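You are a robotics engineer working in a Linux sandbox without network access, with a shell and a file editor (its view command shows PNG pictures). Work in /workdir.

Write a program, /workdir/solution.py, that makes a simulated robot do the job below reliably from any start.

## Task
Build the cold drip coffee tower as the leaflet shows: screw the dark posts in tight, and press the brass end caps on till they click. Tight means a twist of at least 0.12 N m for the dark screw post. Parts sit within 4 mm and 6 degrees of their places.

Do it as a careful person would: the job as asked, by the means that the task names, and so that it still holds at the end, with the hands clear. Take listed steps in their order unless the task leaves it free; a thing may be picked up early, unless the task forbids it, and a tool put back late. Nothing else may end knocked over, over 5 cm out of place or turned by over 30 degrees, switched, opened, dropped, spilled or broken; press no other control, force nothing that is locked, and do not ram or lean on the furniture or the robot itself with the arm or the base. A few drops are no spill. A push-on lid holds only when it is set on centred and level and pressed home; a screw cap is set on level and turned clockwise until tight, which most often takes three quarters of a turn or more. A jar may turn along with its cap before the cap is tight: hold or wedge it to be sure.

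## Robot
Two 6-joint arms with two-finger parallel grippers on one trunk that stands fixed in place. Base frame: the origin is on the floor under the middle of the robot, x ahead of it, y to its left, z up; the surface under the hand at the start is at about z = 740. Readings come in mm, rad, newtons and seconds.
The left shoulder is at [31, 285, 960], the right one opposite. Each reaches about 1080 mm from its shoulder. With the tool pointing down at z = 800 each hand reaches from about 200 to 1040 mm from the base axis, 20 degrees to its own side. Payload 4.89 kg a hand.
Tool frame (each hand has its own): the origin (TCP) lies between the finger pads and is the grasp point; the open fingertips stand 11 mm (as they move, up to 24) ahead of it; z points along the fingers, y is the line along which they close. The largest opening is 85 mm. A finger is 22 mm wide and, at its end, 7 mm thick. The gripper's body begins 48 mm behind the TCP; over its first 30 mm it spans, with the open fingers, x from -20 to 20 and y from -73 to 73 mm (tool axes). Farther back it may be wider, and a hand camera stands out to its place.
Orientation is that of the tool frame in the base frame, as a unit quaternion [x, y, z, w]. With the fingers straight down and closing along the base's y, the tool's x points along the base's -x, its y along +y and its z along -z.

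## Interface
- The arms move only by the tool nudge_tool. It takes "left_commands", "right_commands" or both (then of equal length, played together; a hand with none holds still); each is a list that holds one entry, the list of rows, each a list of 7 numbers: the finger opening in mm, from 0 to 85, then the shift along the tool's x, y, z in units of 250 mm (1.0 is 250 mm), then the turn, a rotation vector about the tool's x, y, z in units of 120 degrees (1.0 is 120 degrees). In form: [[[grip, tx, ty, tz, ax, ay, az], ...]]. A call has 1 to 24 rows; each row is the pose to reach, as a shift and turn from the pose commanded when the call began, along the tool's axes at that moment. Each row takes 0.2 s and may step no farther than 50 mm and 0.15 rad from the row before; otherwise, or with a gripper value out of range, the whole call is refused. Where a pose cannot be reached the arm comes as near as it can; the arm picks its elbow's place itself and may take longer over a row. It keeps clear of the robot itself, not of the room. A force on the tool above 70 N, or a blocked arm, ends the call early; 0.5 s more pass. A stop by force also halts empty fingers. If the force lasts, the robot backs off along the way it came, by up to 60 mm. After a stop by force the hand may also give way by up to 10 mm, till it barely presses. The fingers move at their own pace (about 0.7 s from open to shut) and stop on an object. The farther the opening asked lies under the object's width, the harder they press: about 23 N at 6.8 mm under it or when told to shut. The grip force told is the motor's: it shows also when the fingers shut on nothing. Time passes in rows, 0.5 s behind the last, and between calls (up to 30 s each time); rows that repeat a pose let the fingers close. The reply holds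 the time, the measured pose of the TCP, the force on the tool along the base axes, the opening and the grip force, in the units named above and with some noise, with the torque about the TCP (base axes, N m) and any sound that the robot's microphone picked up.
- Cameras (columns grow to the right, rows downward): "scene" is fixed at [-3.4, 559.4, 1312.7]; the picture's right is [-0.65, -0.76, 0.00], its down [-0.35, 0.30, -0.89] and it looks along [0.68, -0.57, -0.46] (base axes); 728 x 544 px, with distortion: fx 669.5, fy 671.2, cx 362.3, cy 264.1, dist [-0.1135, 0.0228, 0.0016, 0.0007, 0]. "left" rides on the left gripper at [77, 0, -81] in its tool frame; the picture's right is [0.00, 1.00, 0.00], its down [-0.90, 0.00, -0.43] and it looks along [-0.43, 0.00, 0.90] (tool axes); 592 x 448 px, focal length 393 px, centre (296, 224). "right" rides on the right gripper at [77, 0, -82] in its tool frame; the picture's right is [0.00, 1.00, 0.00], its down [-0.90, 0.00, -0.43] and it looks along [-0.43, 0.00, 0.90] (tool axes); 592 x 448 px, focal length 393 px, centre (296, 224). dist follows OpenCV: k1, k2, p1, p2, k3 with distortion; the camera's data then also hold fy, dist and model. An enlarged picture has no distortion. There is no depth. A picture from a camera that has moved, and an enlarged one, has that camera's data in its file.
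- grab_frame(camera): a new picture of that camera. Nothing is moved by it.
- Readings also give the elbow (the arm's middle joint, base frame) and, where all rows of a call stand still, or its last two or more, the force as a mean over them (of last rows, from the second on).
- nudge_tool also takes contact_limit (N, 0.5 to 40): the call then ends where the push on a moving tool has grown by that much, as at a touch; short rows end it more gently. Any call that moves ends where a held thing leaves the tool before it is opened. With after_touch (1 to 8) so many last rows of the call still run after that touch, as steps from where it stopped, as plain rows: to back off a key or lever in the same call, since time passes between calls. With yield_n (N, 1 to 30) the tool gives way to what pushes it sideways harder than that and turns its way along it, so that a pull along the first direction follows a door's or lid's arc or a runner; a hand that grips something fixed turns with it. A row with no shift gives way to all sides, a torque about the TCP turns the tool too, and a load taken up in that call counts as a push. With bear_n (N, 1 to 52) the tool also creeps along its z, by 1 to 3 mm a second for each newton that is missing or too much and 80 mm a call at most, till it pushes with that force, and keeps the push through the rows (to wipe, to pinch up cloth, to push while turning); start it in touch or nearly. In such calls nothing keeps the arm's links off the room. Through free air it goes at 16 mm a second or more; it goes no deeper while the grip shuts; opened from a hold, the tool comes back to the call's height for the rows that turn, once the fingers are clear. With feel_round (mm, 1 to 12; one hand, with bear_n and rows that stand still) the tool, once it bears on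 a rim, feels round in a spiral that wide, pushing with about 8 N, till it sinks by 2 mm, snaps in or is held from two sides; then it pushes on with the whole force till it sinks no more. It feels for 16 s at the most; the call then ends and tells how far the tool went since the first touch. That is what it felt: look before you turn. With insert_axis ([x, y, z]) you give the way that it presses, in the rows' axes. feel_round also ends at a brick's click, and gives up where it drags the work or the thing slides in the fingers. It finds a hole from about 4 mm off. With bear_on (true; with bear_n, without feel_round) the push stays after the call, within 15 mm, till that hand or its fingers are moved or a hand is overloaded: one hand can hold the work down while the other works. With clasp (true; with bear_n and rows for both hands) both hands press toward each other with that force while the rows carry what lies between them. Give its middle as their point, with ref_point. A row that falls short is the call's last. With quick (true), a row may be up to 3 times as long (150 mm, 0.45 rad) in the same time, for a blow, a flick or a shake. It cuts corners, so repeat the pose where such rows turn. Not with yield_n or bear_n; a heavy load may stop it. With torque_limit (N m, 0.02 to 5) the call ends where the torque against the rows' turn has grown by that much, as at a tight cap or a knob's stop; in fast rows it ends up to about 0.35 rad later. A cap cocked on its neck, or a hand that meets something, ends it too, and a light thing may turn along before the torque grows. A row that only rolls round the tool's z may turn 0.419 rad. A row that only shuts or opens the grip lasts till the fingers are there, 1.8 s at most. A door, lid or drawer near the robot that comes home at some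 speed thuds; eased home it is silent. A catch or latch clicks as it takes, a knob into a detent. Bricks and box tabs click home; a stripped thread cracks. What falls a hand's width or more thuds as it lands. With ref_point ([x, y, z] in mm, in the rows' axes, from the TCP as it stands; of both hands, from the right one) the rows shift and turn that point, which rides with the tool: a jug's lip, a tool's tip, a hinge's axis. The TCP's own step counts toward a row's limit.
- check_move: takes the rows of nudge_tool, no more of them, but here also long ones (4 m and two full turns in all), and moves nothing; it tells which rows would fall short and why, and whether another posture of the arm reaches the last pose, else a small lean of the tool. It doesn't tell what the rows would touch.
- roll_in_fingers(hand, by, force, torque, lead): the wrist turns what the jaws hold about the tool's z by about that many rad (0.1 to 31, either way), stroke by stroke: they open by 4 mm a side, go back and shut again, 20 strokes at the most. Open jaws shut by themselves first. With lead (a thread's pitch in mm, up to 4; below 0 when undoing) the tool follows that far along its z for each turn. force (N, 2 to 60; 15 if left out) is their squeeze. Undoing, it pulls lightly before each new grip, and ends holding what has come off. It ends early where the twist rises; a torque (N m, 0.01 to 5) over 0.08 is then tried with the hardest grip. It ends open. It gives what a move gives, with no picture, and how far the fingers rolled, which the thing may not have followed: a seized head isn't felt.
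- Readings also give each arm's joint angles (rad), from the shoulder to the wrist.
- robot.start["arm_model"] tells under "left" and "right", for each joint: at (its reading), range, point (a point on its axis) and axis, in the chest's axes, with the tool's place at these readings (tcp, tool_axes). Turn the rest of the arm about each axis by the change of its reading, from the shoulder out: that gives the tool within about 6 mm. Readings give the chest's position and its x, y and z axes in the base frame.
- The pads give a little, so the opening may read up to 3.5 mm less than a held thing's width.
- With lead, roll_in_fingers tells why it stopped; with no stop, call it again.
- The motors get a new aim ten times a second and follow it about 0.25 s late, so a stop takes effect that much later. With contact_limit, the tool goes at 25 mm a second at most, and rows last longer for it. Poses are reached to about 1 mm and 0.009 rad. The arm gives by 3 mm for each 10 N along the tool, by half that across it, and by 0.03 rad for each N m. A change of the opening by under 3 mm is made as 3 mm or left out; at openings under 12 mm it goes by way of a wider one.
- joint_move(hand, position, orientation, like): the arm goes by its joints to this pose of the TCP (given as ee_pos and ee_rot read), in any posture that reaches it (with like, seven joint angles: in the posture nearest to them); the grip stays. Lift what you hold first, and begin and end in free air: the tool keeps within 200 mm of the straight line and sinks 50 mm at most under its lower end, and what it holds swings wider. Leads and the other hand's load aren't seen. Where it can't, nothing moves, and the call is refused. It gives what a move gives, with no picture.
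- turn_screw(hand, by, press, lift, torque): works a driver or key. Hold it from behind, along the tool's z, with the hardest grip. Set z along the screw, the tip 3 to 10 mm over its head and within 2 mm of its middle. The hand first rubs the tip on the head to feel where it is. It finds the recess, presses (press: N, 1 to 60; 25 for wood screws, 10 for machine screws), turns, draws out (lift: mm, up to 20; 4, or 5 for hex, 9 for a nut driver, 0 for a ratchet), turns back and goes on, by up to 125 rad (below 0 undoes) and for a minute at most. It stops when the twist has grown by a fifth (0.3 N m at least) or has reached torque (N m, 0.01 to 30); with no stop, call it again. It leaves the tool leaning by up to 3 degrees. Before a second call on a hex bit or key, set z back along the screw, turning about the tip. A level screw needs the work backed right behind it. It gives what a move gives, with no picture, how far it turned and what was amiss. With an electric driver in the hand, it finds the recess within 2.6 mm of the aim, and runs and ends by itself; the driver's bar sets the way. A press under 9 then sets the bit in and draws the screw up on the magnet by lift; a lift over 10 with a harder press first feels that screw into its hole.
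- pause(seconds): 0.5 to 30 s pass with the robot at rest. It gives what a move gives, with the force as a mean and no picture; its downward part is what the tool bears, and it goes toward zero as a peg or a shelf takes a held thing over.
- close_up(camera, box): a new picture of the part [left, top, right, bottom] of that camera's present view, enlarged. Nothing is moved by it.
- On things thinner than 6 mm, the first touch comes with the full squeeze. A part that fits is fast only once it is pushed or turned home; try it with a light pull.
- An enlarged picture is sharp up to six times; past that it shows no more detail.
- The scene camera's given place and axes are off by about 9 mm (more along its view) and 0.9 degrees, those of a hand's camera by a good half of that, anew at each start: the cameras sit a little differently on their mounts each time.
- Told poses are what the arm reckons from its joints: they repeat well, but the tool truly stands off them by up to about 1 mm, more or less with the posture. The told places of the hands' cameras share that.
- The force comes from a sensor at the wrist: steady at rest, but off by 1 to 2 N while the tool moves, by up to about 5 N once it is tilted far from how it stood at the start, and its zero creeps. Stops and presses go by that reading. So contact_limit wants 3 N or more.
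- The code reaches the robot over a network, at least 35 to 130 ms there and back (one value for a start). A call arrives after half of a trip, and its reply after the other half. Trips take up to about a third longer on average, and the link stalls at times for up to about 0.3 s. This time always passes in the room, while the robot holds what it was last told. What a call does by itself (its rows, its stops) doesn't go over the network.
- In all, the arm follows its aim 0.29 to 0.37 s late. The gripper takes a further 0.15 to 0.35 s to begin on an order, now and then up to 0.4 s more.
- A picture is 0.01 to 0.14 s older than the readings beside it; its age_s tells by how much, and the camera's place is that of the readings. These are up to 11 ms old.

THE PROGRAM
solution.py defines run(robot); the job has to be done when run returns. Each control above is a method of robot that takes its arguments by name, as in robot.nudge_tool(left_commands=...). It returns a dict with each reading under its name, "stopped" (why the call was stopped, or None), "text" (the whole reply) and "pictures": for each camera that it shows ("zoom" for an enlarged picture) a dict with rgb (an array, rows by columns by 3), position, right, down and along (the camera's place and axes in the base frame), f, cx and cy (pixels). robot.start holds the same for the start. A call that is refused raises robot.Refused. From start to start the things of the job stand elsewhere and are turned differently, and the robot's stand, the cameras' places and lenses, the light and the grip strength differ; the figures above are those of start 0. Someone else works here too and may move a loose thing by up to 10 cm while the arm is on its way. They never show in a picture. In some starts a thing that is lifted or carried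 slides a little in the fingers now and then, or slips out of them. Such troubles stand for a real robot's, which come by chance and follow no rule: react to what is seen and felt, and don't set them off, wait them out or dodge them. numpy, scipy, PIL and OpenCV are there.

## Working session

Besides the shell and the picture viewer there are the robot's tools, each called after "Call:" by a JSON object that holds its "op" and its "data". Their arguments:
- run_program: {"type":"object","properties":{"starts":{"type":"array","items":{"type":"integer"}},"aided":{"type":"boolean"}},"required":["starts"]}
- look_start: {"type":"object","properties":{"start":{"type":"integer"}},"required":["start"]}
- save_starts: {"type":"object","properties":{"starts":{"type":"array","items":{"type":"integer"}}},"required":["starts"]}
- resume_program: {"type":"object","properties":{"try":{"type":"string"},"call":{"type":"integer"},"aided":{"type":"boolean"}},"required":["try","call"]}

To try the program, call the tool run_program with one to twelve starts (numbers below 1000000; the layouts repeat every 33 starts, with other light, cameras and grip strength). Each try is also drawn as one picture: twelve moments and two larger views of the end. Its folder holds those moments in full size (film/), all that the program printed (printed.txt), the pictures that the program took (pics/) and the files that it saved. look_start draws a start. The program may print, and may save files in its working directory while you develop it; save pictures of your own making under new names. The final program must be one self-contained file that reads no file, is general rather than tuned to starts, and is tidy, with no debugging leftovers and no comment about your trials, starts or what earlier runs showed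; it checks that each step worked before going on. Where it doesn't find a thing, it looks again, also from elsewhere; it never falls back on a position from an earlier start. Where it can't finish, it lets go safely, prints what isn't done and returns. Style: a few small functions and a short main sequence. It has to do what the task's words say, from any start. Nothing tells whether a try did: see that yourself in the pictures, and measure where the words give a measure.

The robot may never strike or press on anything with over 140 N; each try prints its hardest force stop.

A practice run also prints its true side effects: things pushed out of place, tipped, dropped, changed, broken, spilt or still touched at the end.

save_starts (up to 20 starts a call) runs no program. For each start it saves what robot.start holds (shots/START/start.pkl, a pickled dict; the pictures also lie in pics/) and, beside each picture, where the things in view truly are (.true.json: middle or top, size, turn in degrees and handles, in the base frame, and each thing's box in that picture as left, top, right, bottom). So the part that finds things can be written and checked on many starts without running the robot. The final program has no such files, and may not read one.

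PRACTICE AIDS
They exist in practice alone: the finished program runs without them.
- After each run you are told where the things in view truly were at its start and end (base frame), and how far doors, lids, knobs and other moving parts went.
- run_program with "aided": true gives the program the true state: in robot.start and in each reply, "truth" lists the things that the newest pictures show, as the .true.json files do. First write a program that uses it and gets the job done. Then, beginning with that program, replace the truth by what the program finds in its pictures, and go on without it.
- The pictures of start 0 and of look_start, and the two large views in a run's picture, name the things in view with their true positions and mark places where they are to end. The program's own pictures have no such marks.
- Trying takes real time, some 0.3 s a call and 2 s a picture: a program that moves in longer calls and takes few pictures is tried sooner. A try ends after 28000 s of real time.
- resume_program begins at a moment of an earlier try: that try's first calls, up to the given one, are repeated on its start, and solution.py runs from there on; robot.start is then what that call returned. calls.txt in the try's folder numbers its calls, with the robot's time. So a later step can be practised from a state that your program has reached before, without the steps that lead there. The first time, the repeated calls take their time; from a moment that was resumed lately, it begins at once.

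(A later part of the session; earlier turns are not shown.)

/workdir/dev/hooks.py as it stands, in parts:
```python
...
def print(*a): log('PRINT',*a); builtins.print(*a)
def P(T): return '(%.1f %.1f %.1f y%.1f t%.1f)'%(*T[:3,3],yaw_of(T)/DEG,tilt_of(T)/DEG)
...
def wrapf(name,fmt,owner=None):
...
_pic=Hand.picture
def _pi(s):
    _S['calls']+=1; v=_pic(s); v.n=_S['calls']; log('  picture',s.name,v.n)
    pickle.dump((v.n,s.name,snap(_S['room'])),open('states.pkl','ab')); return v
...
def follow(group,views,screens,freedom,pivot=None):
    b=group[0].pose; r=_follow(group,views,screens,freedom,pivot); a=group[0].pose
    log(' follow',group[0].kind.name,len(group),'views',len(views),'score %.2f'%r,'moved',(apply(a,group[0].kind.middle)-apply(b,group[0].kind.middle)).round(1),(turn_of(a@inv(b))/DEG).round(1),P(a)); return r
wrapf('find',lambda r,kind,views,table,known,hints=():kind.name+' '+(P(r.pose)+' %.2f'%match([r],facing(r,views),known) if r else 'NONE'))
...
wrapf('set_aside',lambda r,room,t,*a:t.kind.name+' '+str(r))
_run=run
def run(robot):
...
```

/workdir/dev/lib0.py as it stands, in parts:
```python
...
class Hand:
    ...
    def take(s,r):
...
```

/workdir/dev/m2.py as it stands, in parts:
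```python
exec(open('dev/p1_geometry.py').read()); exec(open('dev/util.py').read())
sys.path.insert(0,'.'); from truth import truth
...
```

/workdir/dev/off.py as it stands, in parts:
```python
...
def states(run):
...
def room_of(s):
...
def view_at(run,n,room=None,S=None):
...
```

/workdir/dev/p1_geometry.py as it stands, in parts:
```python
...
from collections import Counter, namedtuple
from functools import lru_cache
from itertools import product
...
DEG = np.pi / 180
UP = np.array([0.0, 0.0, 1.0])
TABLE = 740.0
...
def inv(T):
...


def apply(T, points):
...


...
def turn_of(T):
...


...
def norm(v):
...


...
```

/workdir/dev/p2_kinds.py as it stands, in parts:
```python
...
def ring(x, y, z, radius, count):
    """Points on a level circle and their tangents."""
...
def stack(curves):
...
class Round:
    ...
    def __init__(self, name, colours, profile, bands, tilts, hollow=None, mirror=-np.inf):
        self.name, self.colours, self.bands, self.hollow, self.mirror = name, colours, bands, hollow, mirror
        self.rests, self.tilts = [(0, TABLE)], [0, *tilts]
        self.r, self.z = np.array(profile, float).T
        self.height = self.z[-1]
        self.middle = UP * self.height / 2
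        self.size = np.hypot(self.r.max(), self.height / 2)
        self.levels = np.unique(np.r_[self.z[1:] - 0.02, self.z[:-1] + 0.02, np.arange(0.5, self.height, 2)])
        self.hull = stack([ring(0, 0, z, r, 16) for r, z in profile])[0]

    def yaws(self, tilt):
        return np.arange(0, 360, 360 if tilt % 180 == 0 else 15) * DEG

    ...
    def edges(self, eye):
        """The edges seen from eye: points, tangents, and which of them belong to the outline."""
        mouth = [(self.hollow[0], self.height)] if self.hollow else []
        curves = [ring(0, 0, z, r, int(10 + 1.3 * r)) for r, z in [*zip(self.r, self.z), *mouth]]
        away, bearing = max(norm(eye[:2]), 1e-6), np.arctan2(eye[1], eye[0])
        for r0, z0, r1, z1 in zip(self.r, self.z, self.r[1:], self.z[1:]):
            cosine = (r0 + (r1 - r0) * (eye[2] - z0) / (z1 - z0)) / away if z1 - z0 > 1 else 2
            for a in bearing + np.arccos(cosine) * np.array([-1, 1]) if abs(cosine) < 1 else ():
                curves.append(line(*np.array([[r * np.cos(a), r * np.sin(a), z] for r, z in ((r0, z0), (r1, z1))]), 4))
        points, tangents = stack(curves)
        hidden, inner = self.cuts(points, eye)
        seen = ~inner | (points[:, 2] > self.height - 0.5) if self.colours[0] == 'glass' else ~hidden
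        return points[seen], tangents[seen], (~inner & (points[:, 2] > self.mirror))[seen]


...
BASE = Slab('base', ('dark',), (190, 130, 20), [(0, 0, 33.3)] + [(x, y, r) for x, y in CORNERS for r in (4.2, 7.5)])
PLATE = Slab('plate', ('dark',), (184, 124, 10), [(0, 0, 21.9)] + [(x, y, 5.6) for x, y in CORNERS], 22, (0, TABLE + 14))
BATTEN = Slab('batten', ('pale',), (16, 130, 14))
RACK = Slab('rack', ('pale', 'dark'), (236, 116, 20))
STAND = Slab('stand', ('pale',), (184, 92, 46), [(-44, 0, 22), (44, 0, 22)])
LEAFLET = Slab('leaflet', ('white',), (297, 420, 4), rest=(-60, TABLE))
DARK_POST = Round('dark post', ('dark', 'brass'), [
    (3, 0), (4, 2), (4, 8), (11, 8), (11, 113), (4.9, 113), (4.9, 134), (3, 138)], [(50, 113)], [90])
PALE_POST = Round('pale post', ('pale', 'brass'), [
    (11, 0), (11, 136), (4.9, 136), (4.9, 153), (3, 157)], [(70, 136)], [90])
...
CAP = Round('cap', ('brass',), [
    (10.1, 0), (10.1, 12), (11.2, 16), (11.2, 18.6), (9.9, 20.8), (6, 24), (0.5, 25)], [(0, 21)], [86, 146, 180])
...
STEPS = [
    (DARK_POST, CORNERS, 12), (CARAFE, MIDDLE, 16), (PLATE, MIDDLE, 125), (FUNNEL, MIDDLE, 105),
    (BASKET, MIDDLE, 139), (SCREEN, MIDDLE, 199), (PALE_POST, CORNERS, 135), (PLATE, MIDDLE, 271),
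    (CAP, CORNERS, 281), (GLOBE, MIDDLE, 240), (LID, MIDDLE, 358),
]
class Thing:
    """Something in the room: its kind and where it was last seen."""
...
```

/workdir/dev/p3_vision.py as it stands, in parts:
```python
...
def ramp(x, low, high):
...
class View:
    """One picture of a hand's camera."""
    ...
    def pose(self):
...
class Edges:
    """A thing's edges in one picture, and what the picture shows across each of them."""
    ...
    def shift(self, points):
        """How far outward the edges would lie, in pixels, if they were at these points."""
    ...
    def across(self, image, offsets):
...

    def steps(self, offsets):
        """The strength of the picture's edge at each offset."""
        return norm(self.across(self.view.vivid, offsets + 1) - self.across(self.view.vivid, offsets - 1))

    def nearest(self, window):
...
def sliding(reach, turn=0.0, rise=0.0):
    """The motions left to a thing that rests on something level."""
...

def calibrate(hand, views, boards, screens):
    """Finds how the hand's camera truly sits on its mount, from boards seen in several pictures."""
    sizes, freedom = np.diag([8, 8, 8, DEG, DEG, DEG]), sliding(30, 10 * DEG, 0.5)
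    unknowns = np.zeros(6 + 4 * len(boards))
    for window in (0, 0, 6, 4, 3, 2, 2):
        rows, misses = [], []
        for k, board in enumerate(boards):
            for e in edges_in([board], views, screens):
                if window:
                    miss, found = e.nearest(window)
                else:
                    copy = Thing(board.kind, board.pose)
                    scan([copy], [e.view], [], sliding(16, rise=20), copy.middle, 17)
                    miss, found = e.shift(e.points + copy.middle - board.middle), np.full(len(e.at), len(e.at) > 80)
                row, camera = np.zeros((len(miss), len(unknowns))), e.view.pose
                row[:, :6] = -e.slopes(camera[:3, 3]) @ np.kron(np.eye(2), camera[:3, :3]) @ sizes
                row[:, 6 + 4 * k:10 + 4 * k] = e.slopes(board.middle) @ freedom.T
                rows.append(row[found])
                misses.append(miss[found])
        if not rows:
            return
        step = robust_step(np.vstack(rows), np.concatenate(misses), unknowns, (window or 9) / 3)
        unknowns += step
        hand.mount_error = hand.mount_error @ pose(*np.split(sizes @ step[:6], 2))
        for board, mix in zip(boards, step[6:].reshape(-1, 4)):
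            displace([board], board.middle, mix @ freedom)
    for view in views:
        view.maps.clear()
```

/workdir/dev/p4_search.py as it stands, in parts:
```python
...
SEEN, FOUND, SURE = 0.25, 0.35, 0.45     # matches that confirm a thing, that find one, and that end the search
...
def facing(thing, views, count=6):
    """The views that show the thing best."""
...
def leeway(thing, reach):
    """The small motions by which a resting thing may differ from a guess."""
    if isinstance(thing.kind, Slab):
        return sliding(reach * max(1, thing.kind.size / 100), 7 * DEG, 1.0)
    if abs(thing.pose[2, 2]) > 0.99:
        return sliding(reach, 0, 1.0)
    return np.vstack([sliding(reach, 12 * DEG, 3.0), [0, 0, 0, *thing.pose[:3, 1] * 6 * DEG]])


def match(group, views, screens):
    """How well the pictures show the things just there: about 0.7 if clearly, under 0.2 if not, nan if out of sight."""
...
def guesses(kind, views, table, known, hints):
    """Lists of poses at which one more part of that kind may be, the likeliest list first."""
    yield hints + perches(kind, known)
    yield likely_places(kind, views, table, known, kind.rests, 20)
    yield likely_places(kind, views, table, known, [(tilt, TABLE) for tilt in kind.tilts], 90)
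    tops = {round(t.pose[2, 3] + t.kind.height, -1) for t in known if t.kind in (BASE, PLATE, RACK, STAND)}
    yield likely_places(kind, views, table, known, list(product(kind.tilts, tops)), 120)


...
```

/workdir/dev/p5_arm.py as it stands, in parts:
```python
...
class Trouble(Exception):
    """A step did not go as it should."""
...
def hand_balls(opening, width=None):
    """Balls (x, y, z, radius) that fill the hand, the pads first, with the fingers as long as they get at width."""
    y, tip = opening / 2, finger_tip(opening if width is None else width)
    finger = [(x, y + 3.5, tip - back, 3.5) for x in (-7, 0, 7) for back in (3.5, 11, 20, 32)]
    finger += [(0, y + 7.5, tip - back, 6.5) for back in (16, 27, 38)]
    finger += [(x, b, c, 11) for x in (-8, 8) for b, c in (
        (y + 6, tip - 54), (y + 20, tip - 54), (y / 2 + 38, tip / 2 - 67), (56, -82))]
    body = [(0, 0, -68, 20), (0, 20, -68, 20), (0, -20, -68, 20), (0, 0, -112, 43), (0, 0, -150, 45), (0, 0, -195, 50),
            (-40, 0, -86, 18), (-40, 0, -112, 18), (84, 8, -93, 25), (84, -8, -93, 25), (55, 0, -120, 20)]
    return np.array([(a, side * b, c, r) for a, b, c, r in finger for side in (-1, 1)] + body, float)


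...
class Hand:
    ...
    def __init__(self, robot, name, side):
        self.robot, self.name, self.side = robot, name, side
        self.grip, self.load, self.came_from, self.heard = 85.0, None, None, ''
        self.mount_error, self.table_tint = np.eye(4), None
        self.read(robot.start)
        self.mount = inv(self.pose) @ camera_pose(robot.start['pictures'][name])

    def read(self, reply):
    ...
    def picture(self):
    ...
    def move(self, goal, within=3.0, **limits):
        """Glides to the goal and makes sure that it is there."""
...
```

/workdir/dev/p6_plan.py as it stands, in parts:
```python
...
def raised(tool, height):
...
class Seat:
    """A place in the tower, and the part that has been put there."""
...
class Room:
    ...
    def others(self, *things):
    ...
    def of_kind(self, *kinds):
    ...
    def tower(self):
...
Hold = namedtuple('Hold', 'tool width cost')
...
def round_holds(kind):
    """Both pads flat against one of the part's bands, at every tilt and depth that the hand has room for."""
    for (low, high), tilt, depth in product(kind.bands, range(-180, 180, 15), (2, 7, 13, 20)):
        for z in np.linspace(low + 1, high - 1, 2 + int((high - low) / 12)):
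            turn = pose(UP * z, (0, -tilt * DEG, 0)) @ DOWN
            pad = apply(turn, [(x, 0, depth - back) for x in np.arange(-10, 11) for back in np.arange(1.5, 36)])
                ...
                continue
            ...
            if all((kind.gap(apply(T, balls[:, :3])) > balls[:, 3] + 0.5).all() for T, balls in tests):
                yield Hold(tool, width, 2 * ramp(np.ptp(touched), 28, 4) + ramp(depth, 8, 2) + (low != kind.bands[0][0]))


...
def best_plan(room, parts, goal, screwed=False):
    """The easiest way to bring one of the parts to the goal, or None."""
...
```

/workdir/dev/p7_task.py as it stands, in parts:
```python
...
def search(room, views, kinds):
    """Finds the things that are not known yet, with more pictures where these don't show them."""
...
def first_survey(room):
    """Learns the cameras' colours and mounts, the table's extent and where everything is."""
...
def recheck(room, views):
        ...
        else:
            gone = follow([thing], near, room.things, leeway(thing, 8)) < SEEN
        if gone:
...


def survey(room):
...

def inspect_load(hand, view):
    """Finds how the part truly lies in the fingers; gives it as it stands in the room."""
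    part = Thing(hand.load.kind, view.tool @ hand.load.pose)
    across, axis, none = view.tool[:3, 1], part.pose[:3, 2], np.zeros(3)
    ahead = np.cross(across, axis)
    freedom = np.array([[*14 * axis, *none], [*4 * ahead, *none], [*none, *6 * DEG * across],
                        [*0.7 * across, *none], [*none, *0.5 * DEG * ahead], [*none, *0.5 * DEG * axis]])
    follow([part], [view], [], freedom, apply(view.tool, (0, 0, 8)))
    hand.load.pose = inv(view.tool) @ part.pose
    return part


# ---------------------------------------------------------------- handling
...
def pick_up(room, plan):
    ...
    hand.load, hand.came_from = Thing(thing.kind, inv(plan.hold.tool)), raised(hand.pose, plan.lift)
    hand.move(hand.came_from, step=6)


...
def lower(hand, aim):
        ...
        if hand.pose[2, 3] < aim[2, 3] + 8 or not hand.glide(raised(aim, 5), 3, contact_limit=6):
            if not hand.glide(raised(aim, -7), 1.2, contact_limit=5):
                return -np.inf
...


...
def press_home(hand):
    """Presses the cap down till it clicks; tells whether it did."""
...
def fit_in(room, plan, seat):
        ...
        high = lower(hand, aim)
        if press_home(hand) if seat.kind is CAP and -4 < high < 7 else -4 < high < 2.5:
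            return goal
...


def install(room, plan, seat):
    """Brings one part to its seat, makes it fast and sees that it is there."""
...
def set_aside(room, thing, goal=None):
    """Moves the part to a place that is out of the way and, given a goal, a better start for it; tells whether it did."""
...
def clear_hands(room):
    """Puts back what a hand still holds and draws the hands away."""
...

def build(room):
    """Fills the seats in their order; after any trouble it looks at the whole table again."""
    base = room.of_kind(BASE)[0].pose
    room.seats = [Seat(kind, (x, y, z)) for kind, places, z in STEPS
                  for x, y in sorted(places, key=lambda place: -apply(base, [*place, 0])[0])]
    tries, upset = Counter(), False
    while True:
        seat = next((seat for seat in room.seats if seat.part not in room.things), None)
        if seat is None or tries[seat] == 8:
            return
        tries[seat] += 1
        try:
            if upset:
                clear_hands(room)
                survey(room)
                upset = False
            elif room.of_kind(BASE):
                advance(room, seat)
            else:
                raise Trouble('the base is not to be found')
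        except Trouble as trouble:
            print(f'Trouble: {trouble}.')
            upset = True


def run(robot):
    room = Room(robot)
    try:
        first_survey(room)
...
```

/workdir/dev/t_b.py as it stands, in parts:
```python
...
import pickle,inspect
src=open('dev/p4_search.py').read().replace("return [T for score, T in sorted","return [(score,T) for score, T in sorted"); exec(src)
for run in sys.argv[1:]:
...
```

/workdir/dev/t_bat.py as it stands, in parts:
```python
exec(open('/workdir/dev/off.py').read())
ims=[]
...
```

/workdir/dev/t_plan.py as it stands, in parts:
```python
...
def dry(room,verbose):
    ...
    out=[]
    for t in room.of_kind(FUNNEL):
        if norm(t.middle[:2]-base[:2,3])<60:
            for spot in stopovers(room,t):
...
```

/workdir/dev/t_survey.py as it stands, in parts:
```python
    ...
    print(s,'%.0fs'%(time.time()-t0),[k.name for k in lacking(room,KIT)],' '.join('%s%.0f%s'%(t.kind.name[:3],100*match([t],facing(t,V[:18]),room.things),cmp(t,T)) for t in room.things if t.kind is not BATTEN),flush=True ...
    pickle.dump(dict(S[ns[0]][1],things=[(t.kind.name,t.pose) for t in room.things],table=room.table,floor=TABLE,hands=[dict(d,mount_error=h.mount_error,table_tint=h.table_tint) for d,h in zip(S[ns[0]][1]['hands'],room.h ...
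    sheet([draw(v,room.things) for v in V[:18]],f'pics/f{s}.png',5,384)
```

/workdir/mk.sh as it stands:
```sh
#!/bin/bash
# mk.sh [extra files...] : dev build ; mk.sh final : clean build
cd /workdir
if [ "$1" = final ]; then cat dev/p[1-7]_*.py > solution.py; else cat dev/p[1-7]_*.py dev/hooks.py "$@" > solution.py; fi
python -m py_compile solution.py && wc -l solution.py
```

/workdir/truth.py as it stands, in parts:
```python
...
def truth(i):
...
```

View /workdir/pics/v.png

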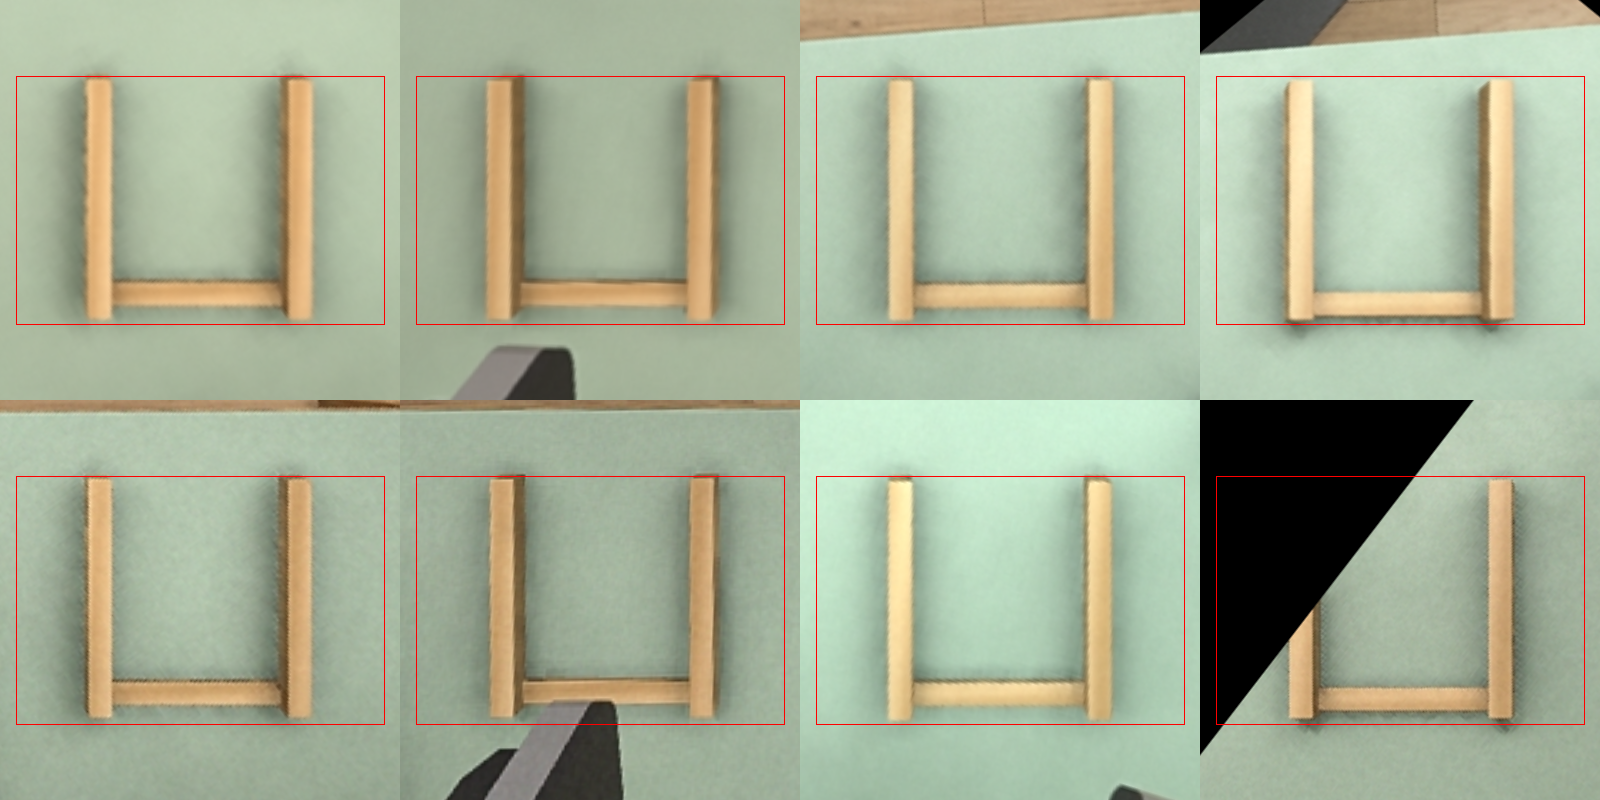

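```bash
cd /workdir; cat > ed.py <<'E'
def sub(p,a,b,n=1):
    p='/workdir/dev/'+p if '/' not in p else p; s=open(p).read()
    assert s.count(a)>=1,(p,a[:60])
    assert n==0 or s.count(a)==n,(p,a[:60],s.count(a))
    open(p,'w').write(s.replace(a,b))
def fn(p,name,new):
    import re
    p='/workdir/dev/'+p; s=open(p).read()
    m=re.search(r'^( *)def %s\(.*?\n(?=\n*\1\S|\n+\S|\Z)'%name,s,re.S|re.M) ; assert m,name
    ind=m.group(1); L=s[m.start():].split('\n'); k=1
    while k<len(L) and (not L[k].strip() or L[k].startswith(ind+' ')): k+=1
    while not L[k-1].strip(): k-=1
    open(p,'w').write(s[:m.start()]+new.strip('\n')+'\n'+'\n'.join(L[k:]))
E
python - <<'E'
from ed import *
sub('p2_kinds.py',"(16, 130, 14)","(12, 120, 14)")
sub('p2_kinds.py',"(11, 8), (11, 113), (4.9, 113)","(11, 8), (11, 112), (10, 113), (4.9, 113)")
sub('p2_kinds.py',"        self.hull = stack([ring(0, 0, z, r, 16) for r, z in profile])[0]\n","""        self.hull = stack([ring(0, 0, z, r, 16) for r, z in profile])[0]
        slopes = np.arctan2(np.diff(np.r_[0, self.z, self.height]), np.diff(np.r_[0, self.r, 0]))
        self.creases = self.z[abs(np.diff(slopes)) > 32 * DEG]
""")
sub('p2_kinds.py',"        seen = ~inner | (points[:, 2] > self.height - 0.5) if self.colours[0] == 'glass' else ~hidden\n","""        if self.colours[0] == 'glass':
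            seen = ~inner | (points[:, 2] == self.height)
        else:
            seen = ~hidden & (~inner | np.isin(points[:, 2], self.creases))
""")
sub('p3_vision.py',"sliding(30, 10 * DEG, 0.5)\n    unknowns = np.zeros(6 + 4 * len(boards))","sliding(30, 10 * DEG)\n    unknowns = np.zeros(6 + 3 * len(boards))")
sub('p3_vision.py',"row[:, 6 + 4 * k:10 + 4 * k]","row[:, 6 + 3 * k:9 + 3 * k]")
sub('p3_vision.py',"step[6:].reshape(-1, 4)","step[6:].reshape(-1, 3)")
sub('p3_vision.py','''def calibrate(''','''def sunk(thing, before, after):
    """How far the held thing has slid down between two pictures; its pose is that in the later one had it not."""
    then = Edges(Thing(thing.kind, before.tool @ inv(after.tool) @ thing.pose), before, [])
    now = Edges(thing, after, [])
''' + "\n\ndef calibrate(") if 0 else 0
sub('p4_search.py',"7 * DEG, 1.0)","7 * DEG)")
sub('p4_search.py',"return sliding(reach, 0, 1.0)","return sliding(reach)")
sub('p4_search.py',"tops = {round(t.pose[2, 3] + t.kind.height, -1) for","tops = {round(t.pose[2, 3] + t.kind.height) for")
sub('p5_arm.py',"    body = [","    finger += [(x, 12.7 + k * (y - 5.9), k * (tip + 33) - 79, 7) for x in (-11, 0, 11) for k in (0.35, 0.55, 0.75)]\n    body = [")
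E
cat > dev/t_cz.py <<'E'
exec(open('/workdir/dev/off.py').read())
for run in sys.argv[1:]:
    s=int(run.split('start')[1]); S=states(run); ns=sorted(S); room=room_of(S[ns[0]][1]); t0=time.time()
    V=[view_at(run,n,room,S)[1] for n in ns if S[n][1]['floor']>TABLE]; C=[view_at(run,n,room,S)[1] for n in ns if S[n][1]['floor']==TABLE][:8]
    calls=[V[:18],V[18:]]
    sweep=lambda room,again=False: (print('AGAIN') if again else None) or (calls.pop(0) if calls else [])
    look=lambda room,hand,*a: [C.pop(0)] if C else []
    make_way=lambda *a:0
    first_survey(room); T=truth(s%33)
    print(s,[(h.mount_error[:3,3].round(1),(turn_of(h.mount_error)/DEG).round(2)) for h in room.hands])
    out=[]
    for x in T:
        t=min(room.things,key=lambda t:norm(t.middle-x['centre'])); out.append('%s%s%.0f'%(t.kind.name[:3],str((t.middle-x['centre']).round(1).tolist()).replace(' ',''),100*match([t],facing(t,V[:18]),room.things)))
    print(' '.join(out),[round(100*match([t],facing(t,V[:18]),room.things)) for t in room.of_kind(CAP,RACK,STAND,LEAFLET)])
    pickle.dump(dict(S[ns[0]][1],things=[(t.kind.name,t.pose) for t in room.things],table=room.table,floor=TABLE,hands=[dict(d,mount_error=h.mount_error,table_tint=h.table_tint) for d,h in zip(S[ns[0]][1]['hands'],room.hands)]),open(f'/workdir/worlds/{s%33}.pkl','wb'))
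E
grep calibrate runs/017_start0/log.txt | tail -2; (python dev/t_cz.py runs/017_start0 runs/016_start10 & python dev/t_cz.py runs/017_start1 runs/016_start20; wait); python dev/t_holds.py
```

```text
[  69| 105|c47] calibrate right [-0.4 -2.2  7.7] [ 0.   -0.49 -0.2 ] 1.3s
[  76| 127|c56] calibrate left [3.5 4.  2.9] [-0.27 -0.1   0.09] 
1 [(array([-1.9, -0.4, -1.8]), array([0.01, 0.58, 0.65])), (array([ 4.4,  3.5, -6.1]), array([ 0.35, -0.05,  0.19]))]
cap[0.8,-0.2,0.5]91 bas[-0.6,-1.5,0.0]75 car[-1.0,-0.2,0.0]68 dar[0.4,-0.6,0.0]68 dar[-0.1,-1.0,0.0]72 scr[-1.0,-1.2,0.5]92 bas[-0.6,-1.0,0.0]85 fun[-0.7,-0.5,0.0]71 lid[-0.4,-0.3,0.5]86 pal[-0.4,0.6,0.5]68 pal[-0.7,-0.1,0.5]75 pal[0.5,-0.9,0.5]77 pal[0.0,-0.2,0.5]79 pla[-1.2,-0.6,0.0]94 pla[0.7,-0.8,0.0]80 glo[-1.1,-0.4,0.0]56 [84, 87, 77, 93, 92, 91, 77]
20 [(array([-2.7, -3.9, -5. ]), array([-0.06, -0.8 , -0.2 ])), (array([ 2.7, -0.5,  3.7]), array([0.04, 0.4 , 0.1 ]))]
cap[-0.1,1.2,0.5]94 bas[0.4,0.1,0.0]68 car[-0.8,1.0,0.0]73 dar[0.4,0.4,0.0]78 dar[0.3,0.2,0.0]75 scr[0.2,0.5,0.5]94 bas[0.3,0.6,0.0]91 fun[0.4,0.6,0.0]54 lid[0.8,0.8,0.5]85 pal[-0.0,0.1,0.5]76 pal[-0.3,0.9,0.5]75 pal[-0.4,0.7,0.5]79 pal[0.4,0.3,0.5]79 pla[0.4,0.4,0.0]93 pla[-0.7,0.4,0.0]96 glo[-0.7,0.6,0.0]60 [79, 86, 65, 94, 94, 92, 88]
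dark post 407 0.6s {-150: '0.2/w22', -120: '0.2/w22', -90: '0.7/w22', -60: '0.2/w22', -45: '0.0/w22', -30: '0.0/w22', -15: '0.0/w22', 0: '0.0/w22', 15: '0.0/w22', 30: '0.0/w22', 45: '0.0/w22', 60: '0.2/w22', 90: '0.7/w22', 120: '0.2/w22', 150: '0.2/w22'}
pale post 383 0.5s {-120: '0.2/w22', -90: '0.7/w22', -60: '0.2/w22', -45: '0.0/w22', -30: '0.0/w22', -15: '0.0/w22', 0: '0.0/w22', 15: '0.0/w22', 30: '0.0/w22', 45: '0.0/w22', 60: '0.2/w22', 90: '0.7/w22', 120: '0.2/w22', 150: '0.2/w22'}
carafe 282 0.4s {-180: '0.0/w64', -150: '0.0/w64', -120: '0.0/w64', -90: '0.7/w64', -60: '0.0/w64', -45: '0.0/w64', -30: '0.2/w64', -15: '0.3/w64', 0: '0.5/w64', 15: '0.3/w64', 30: '0.2/w64', 45: '0.0/w64', 60: '0.0/w64', 90: '0.7/w64', 120: '0.0/w64', 150: '0.0/w64'}
funnel 464 0.7s {-180: '0.0/w56', -150: '0.0/w56', -120: '0.1/w56', -90: '0.7/w56', -60: '0.1/w56', -45: '0.0/w56', -30: '0.0/w56', -15: '0.0/w56', 0: '0.0/w56', 15: '0.0/w56', 30: '0.0/w56', 45: '0.0/w56', 60: '0.1/w56', 90: '0.7/w56', 120: '0.1/w56', 150: '0.0/w56'}
basket 428 0.5s {-180: '0.0/w48', -150: '0.0/w48', -120: '0.1/w48', -90: '0.7/w48', -60: '0.1/w48', -45: '0.0/w48', -30: '0.0/w48', -15: '0.0/w48', 0: '0.0/w48', 15: '0.0/w48', 30: '0.0/w48', 45: '0.0/w48', 60: '0.1/w48', 90: '0.7/w48', 120: '0.1/w48', 150: '0.0/w48'}
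screen 257 0.4s {-180: '3.0/w40', -150: '3.0/w40', -120: '3.0/w40', -90: '1.4/w12', -60: '1.2/w12', -45: '1.0/w12', -30: '1.1/w12', -15: '1.2/w12', 0: '1.2/w12', 15: '1.2/w12', 30: '1.1/w12', 45: '1.0/w12', 60: '1.2/w12', 90: '1.4/w12', 120: '3.0/w40', 150: '3.0/w40'}
cap 288 0.3s {-180: '1.3/w20', -150: '1.8/w20', -120: '1.2/w21', -90: '1.4/w20', -60: '1.2/w21', -45: '2.0/w22', -30: '2.0/w22', -15: '2.0/w22', 0: '2.0/w22', 15: '2.0/w22', 30: '2.0/w22', 45: '2.0/w22', 60: '1.2/w21', 90: '1.4/w20', 120: '1.2/w21', 150: '1.8/w20'}
globe 60 0.2s {-90: '1.4/w54', -60: '1.2/w54', -45: '1.7/w54', -30: '1.8/w54', -15: '1.2/w54', 0: '1.3/w54', 15: '1.2/w54', 30: '1.8/w54', 45: '1.7/w54', 60: '1.2/w54', 90: '1.4/w54'}
lid 260 0.4s {-180: '2.9/w58', -150: '2.9/w58', -120: '2.9/w58', -90: '2.0/w22', -60: '2.0/w22', -45: '2.0/w22', -30: '2.0/w22', -15: '2.0/w22', 0: '2.0/w22', 15: '2.0/w22', 30: '2.0/w22', 45: '2.0/w22', 60: '2.0/w22', 90: '2.0/w22', 120: '2.9/w58', 150: '2.9/w58'}
plate 28 0.0s {-24: '3.0/w42', -16: '2.0/w42', -8: '1.0/w42', 0: '0.0/w42', 8: '1.0/w42', 16: '2.0/w42', 24: '3.0/w42'}
[ 135.85991352  403.4658226  1377.84793226] [0.21460051]
[1.21460051]
```

```bash
cd /workdir; python - <<'E'
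from ed import *
sub('p3_vision.py','''    def steps(self, offsets):
        """The strength of the picture's edge at each offset."""
        return norm(self.across(self.view.vivid, offsets + 1) - self.across(self.view.vivid, offsets - 1))
''','''    def steps(self, offsets, view=None):
        """The strength of the picture's edge at each offset."""
        vivid = (view or self.view).vivid
        return norm(self.across(vivid, offsets + 1) - self.across(vivid, offsets - 1))

    def pattern(self, view, motion):
        """What that picture shows across the edges, were they moved so."""
        g = self.steps(self.shift(self.points + motion)[:, None] + np.arange(-8.0, 9), view)
        g = g / (g + 12)
        return g - g.mean(1, keepdims=True)
''')
sub('p5_arm.py',"self.grip, self.load, self.came_from, self.heard = 85.0, None, None, ''","self.grip, self.load, self.heard = 85.0, None, ''\n        self.came_from, self.first_sight = None, None")
sub('p6_plan.py',"                yield Hold(tool, width, 2 * ramp(np.ptp(touched), 28, 4) + ramp(depth, 8, 2) + (low != kind.bands[0][0]))",
"""                overlap = high - pad[abs(pad[:, 0]) < 4, 2].min()
                cost = 1.5 * ramp(np.ptp(touched), 28, 4) + 2 * ramp(overlap, 26, 4) + ramp(depth, 8, 2)
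                yield Hold(tool, width, cost + (low != kind.bands[0][0]))""")
fn('p7_task.py','inspect_load','''
def inspect_load(hand, view):
    """Sees how far the part has slid in the fingers since it was gripped; gives it as it stands in the room."""
    first, held = hand.first_sight
    part = Thing(hand.load.kind, first.tool @ held)
    edges, slides = Edges(part, first, []), np.arange(-6, 30, 0.5)
    if len(edges.points) > 5:
        then = edges.pattern(first, 0)
        likeness = [(then * edges.pattern(view, -slide * part.pose[:3, 2])).mean() for slide in slides]
        hand.load.pose = held @ pose(-UP * slides[np.argmax(likeness - 2e-5 * abs(slides))])
    return Thing(part.kind, view.tool @ hand.load.pose)
''')
sub('p7_task.py',"    hand.move(hand.came_from, step=6)","    hand.first_sight = hand.picture(), hand.load.pose\n    hand.move(hand.came_from, step=6)")
sub('p7_task.py',"raised(aim, -7), 1.2","raised(aim, -10), 1.2")
sub('p7_task.py',"if press_home(hand) if seat.kind is CAP and -4 < high < 7 else -4 < high < 2.5:","if -10 < high < 4.5 and (seat.kind is not CAP or press_home(hand)):")
sub('p7_task.py',"gone = follow([thing], near, room.things, leeway(thing, 8)) < SEEN","gone = follow([thing], near, room.things, leeway(thing, 8)) < SURE")
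fn('p7_task.py','advance','''
def in_the_way(room, thing):
    """Whether a loose part lies on the tower, or so near that it could not be taken once the tower has grown."""
    gap = BASE.gap(apply(inv(room.tower()[0].pose), thing.middle) * [1, 1, 0])
    empty = [seat for seat in room.seats if seat.part not in room.things]
    turn = next((k for k, seat in enumerate(empty) if seat.kind is thing.kind), 0)
    if turn == 0 or gap > 150:
        return False
    grown = [Thing(seat.kind, room.goal(seat)) for seat in empty[:turn]]
    later = copy(room)
    later.things = room.things + grown
    return gap <= 0 or not (thing.kind is PALE_POST or best_plan(later, [thing], room.goal(empty[turn])))


def make_room(room):
    for thing in room.others(*room.tower()):
        if isinstance(thing.kind, Round) and in_the_way(room, thing):
            set_aside(room, thing)


def advance(room, seat):
    """One move towards filling the seat: puts a part in, or lays one where it is easier to take."""
    goal = room.goal(seat)
    loose = [t for t in room.others(*room.tower()) if t.kind is seat.kind]
    if not loose:
        raise Trouble(f'no {seat.kind.name} is to be found')
    at_hand = [t for t in loose if norm((t.pose - goal)[:2, 3]) < 25]
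    plan = best_plan(room, at_hand or loose, goal, seat.kind is DARK_POST)
    if plan:
        install(room, plan, seat)
    elif not any(set_aside(room, thing, goal) for thing in loose):
        raise Trouble(f'the {seat.kind.name} can not be brought to its place')
''')
fn('p7_task.py','build','''
def build(room):
    """Fills the seats in their order; after any trouble it looks at the whole table again."""
    base = room.of_kind(BASE)[0].pose
    room.seats = room.seats or [Seat(kind, (x, y, z)) for kind, places, z in STEPS
                  for x, y in sorted(places, key=lambda place: -apply(base, [*place, 0])[0])]
    tries, upset, fresh = Counter(), False, True
    while True:
        seat = next((seat for seat in room.seats if seat.part not in room.things), None)
        if seat is None or tries[seat] == 12:
            return
        tries[seat] += 1
        try:
            if upset:
                clear_hands(room)
                survey(room)
                upset, fresh = False, True
            elif not room.of_kind(BASE):
                raise Trouble('the base is not to be found')
            elif fresh:
                make_room(room)
                fresh = False
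            else:
                advance(room, seat)
        except Trouble as trouble:
            print(f'Trouble: {trouble}.')
            upset = True
''')
sub('p1_geometry.py',"from functools","from copy import copy\nfrom functools")
s=open('dev/hooks.py').read()
s=s.replace('''    _S['calls']+=1; v=_pic(s); v.n=''','''    _S['calls']+=1; r=s.robot.grab_frame(camera=s.name); v=View(s,r['pictures'][s.name]); _S['truth']=r.get('truth'); v.n=''')
s=s.replace("_run=run","""def terr(t):
    T=_S.get('truth')
    if not T: return ''
    T=T['things'] if isinstance(T,dict) else T
    x=min(T,key=lambda x:norm(t.middle-x['centre'])); d=x['centre']-t.middle
    return 'TRUE%s t%s'%(d.round(1),x.get('tilt')) if norm(d)<30 else ''
def _slid(r,h,v):
    h0=Thing(r.kind,v.tool@h.first_sight[1]); return '%s slid %.1f nominal %s'%(r.kind.name,-(inv(h.first_sight[1])@h.load.pose)[2,3],terr(h0))
wrapf('inspect_load',_slid)
wrapf('in_the_way',lambda r,room,t:t.kind.name if r else '')
_run=run""")
s=s.replace("(turn_of(a@inv(b))/DEG).round(1),P(a)); return r","(turn_of(a@inv(b))/DEG).round(1),P(a),terr(group[0])); return r")
open('dev/hooks.py','w').write(s)
E
python dev/t_cz.py runs/016_start10 & python dev/t_cz.py runs/016_start15; wait; sed -i 's/^    for t in room.of_kind(FUNNEL):/    for t in [t for t in room.others(*room.tower()) if isinstance(t.kind,Round)]:/; s/if norm(t.middle\[:2\]-base\[:2,3\])<60:/if in_the_way(room,t):/; s/out.append(.aside.)/out.append("aside "+t.kind.name+P(spot))/' dev/t_plan.py; python dev/t_plan.py 10 20 > /tmp/a & python dev/t_plan.py 15v; wait; cat /tmp/a
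```

```text
10 [(array([ 2.4, -0.8,  1.7]), array([ 0.44,  0.16, -0.1 ])), (array([2.8, 4.4, 6.9]), array([-0.14, -0.79, -0.33]))]
cap[-1.2,-2.6,0.5]91 bas[-0.2,-0.4,0.0]70 car[-1.1,-0.2,0.0]73 dar[-0.8,-1.5,0.0]78 dar[-1.4,-2.1,0.0]71 scr[-0.9,-0.3,0.5]92 bas[-1.2,-1.2,0.0]86 fun[-1.8,-0.6,3.0]60 lid[-0.8,0.0,0.5]84 pal[-1.7,-1.9,0.5]75 pal[-1.3,-1.4,0.5]79 pal[-0.7,-1.7,0.5]75 pal[-1.5,-1.2,0.5]75 pla[-0.8,-0.5,0.0]91 pla[-1.3,-1.6,0.0]88 glo[-0.3,-0.2,0.0]52 [89, 83, 71, 91, 90, 91, 90]
15 [(array([-2.2,  2.1, -3.6]), array([ 0.42,  0.31, -0.06])), (array([-2.1, -0.3, -0.9]), array([-0.09, -0.51, -0.29]))]
cap[0.6,-0.3,0.5]91 bas[0.3,-0.9,0.0]66 car[-0.5,-0.4,0.0]73 dar[0.6,-1.1,0.0]73 dar[1.1,-0.7,0.0]71 scr[-0.4,-0.2,0.5]94 bas[0.2,-0.3,0.0]87 fun[0.7,-0.1,1.0]61 lid[-0.2,-0.2,0.5]82 pal[0.6,-0.5,0.5]68 pal[-0.0,-1.3,0.5]77 pal[0.7,-0.9,0.5]74 pal[0.2,-0.6,0.5]78 pla[-0.6,-0.8,0.0]91 pla[1.0,-1.2,0.0]93 glo[-0.1,-0.0,0.0]60 [80, 90, 66, 91, 89, 89, 87]
dark post 1.5 l w22 hc0.0 pick (754 306 854 y-5 t15) lift 35 place (744 31 854 y17 t15) drop 35 stroke 2.6  | 10.6s 0.1s legs 4
dark post 1.5 l w22 hc0.0 pick (827 153 858 y70 t15) lift 35 place (726 -56 858 y62 t15) drop 35 stroke 2.6  | 7.2s 0.1s legs 6
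dark post 1.4 l w22 hc0.0 pick (777 256 854 y-5 t15) lift 35 place (603 65 854 y2 t15) drop 35 stroke 2.6  | 5.1s 0.1s legs 4
dark post 1.2 l w22 hc0.0 pick (804 205 858 y-5 t-0) lift 35 place (586 -23 858 y2 t-0) drop 35 stroke 2.6  | 2.8s 0.1s legs 4
carafe    0.8 r w64 hc0.4 pick (851 -469 781 y-45 t-15) lift 35 place (667 4 797 y-13 t-15) drop 35 stroke 0.0  | 1.6s 0.1s legs 5
plate     0.4 l w42 hc0.0 pick (551 -215 767 y-90 t0) lift 35 place (657 -35 878 y-13 t0) drop 55 stroke 0.0  | 0.2s 0.1s legs 4
funnel    2.9 l w56 hc0.1 pick (472 45 773 y-35 t33) lift 35 place (670 9 901 y47 t-60) drop 45 stroke 0.0  | 1.7s 0.1s legs 5
basket    2.3 r w48 hc2.0 pick (894 -208 817 y-0 t15) lift 35 place (664 4 956 y17 t15) drop 85 stroke 0.0  | 4.1s 0.1s legs 4
screen    3.5 r w12 hc3.3 pick (759 -378 779 y-15 t-0) lift 35 place (666 5 978 y17 t-0) drop 35 stroke 0.0  | 1.6s 0.1s legs 3
pale post 0.1 l w22 hc0.0 pick (858 230 878 y-35 t0) lift 35 place (746 32 993 y-58 t0) drop 45 stroke 0.0  | 4.8s 0.1s legs 3
pale post 0.2 l w22 hc0.0 pick (880 179 878 y-5 t15) lift 35 place (725 -55 993 y-28 t15) drop 45 stroke 0.0  | 3.6s 0.1s legs 6
pale post 0.1 l w22 hc0.0 pick (834 281 885 y-35 t0) lift 35 place (606 65 1000 y-58 t0) drop 45 stroke 0.0  | 2.2s 0.1s legs 4
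pale post 0.0 l w22 hc0.0 pick (811 332 885 y10 t0) lift 35 place (586 -23 1000 y-28 t0) drop 45 stroke 0.0  | 1.3s 0.1s legs 6
plate     0.5 l w42 hc0.0 pick (662 219 767 y-83 t0) lift 35 place (675 45 1024 y-13 t0) drop 45 stroke 0.0  | 0.1s 0.1s legs 6
cap       2.9 l w22 hc2.6 pick (633 536 771 y30 t15) lift 35 place (744 33 1052 y-13 t15) drop 35 stroke 0.0  | 5.5s 0.1s legs 2
cap       2.9 l w22 hc2.6 pick (631 448 771 y15 t15) lift 35 place (724 -54 1052 y-28 t15) drop 35 stroke 0.0  | 3.9s 0.1s legs 3
cap       2.8 l w22 hc2.7 pick (587 356 771 y15 t-0) lift 35 place (606 65 1052 y-13 t0) drop 35 stroke 0.0  | 3.5s 0.1s legs 4
cap       2.9 l w22 hc2.7 pick (818 406 771 y60 t0) lift 35 place (586 -23 1052 y17 t-0) drop 35 stroke 0.0  | 1.6s 0.1s legs 4
globe     3.3 l w55 hc2.4 pick (893 6 871 y-60 t30) lift 35 place (664 8 1111 y-58 t30) drop 65 stroke 0.0  | 0.5s 0.4s legs 6
lid       2.7 r w22 hc2.5 pick (649 -537 781 y-30 t15) lift 35 place (662 3 1139 y17 t15) drop 35 stroke 0.0  | 1.0s 0.1s legs 4
15 (666.2 4.7 740.0 y-13.1 t0.0) dar1.5 dar1.5 dar1.4 dar1.2 car0.8 pla0.4 fun2.9 bas2.3 scr3.5 pal0.1 pal0.2 pal0.1 pal0.0 pla0.5 cap2.9 cap2.9 cap2.8 cap2.9 glo3.3 lid2.7 69s
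10 (834.8 -78.2 740.0 y12.9 t0.0) aside funnel(824.7 -278.7 756.0 y-89.9 t0.0) dar2.7 dar2.8 dar2.3 dar1.2 car0.8 pla0.5 fun0.2 bas2.3 scr3.6 pal1.8 pal0.8 pal0.8 pal0.2 pla1.7 cap3.6 cap3.6 cap3.3 cap2.9 glo3.1 lid3.2 75s
20 (689.3 -20.4 740.0 y-17.8 t0.0) aside funnel(825.7 -177.7 756.0 y-90.2 t0.0) dar1.5 dar1.7 dar1.4 dar1.5 car0.9 pla0.4 fun0.0 bas2.3 scr3.5 pal0.2 pal0.2 pal0.3 pal0.8 pla0.5 cap2.9 cap2.9 cap2.8 cap2.8 glo2.3 lid2.7 56s
```

```bash
cd /workdir; ./mk.sh
```

```text
1536 solution.py
```

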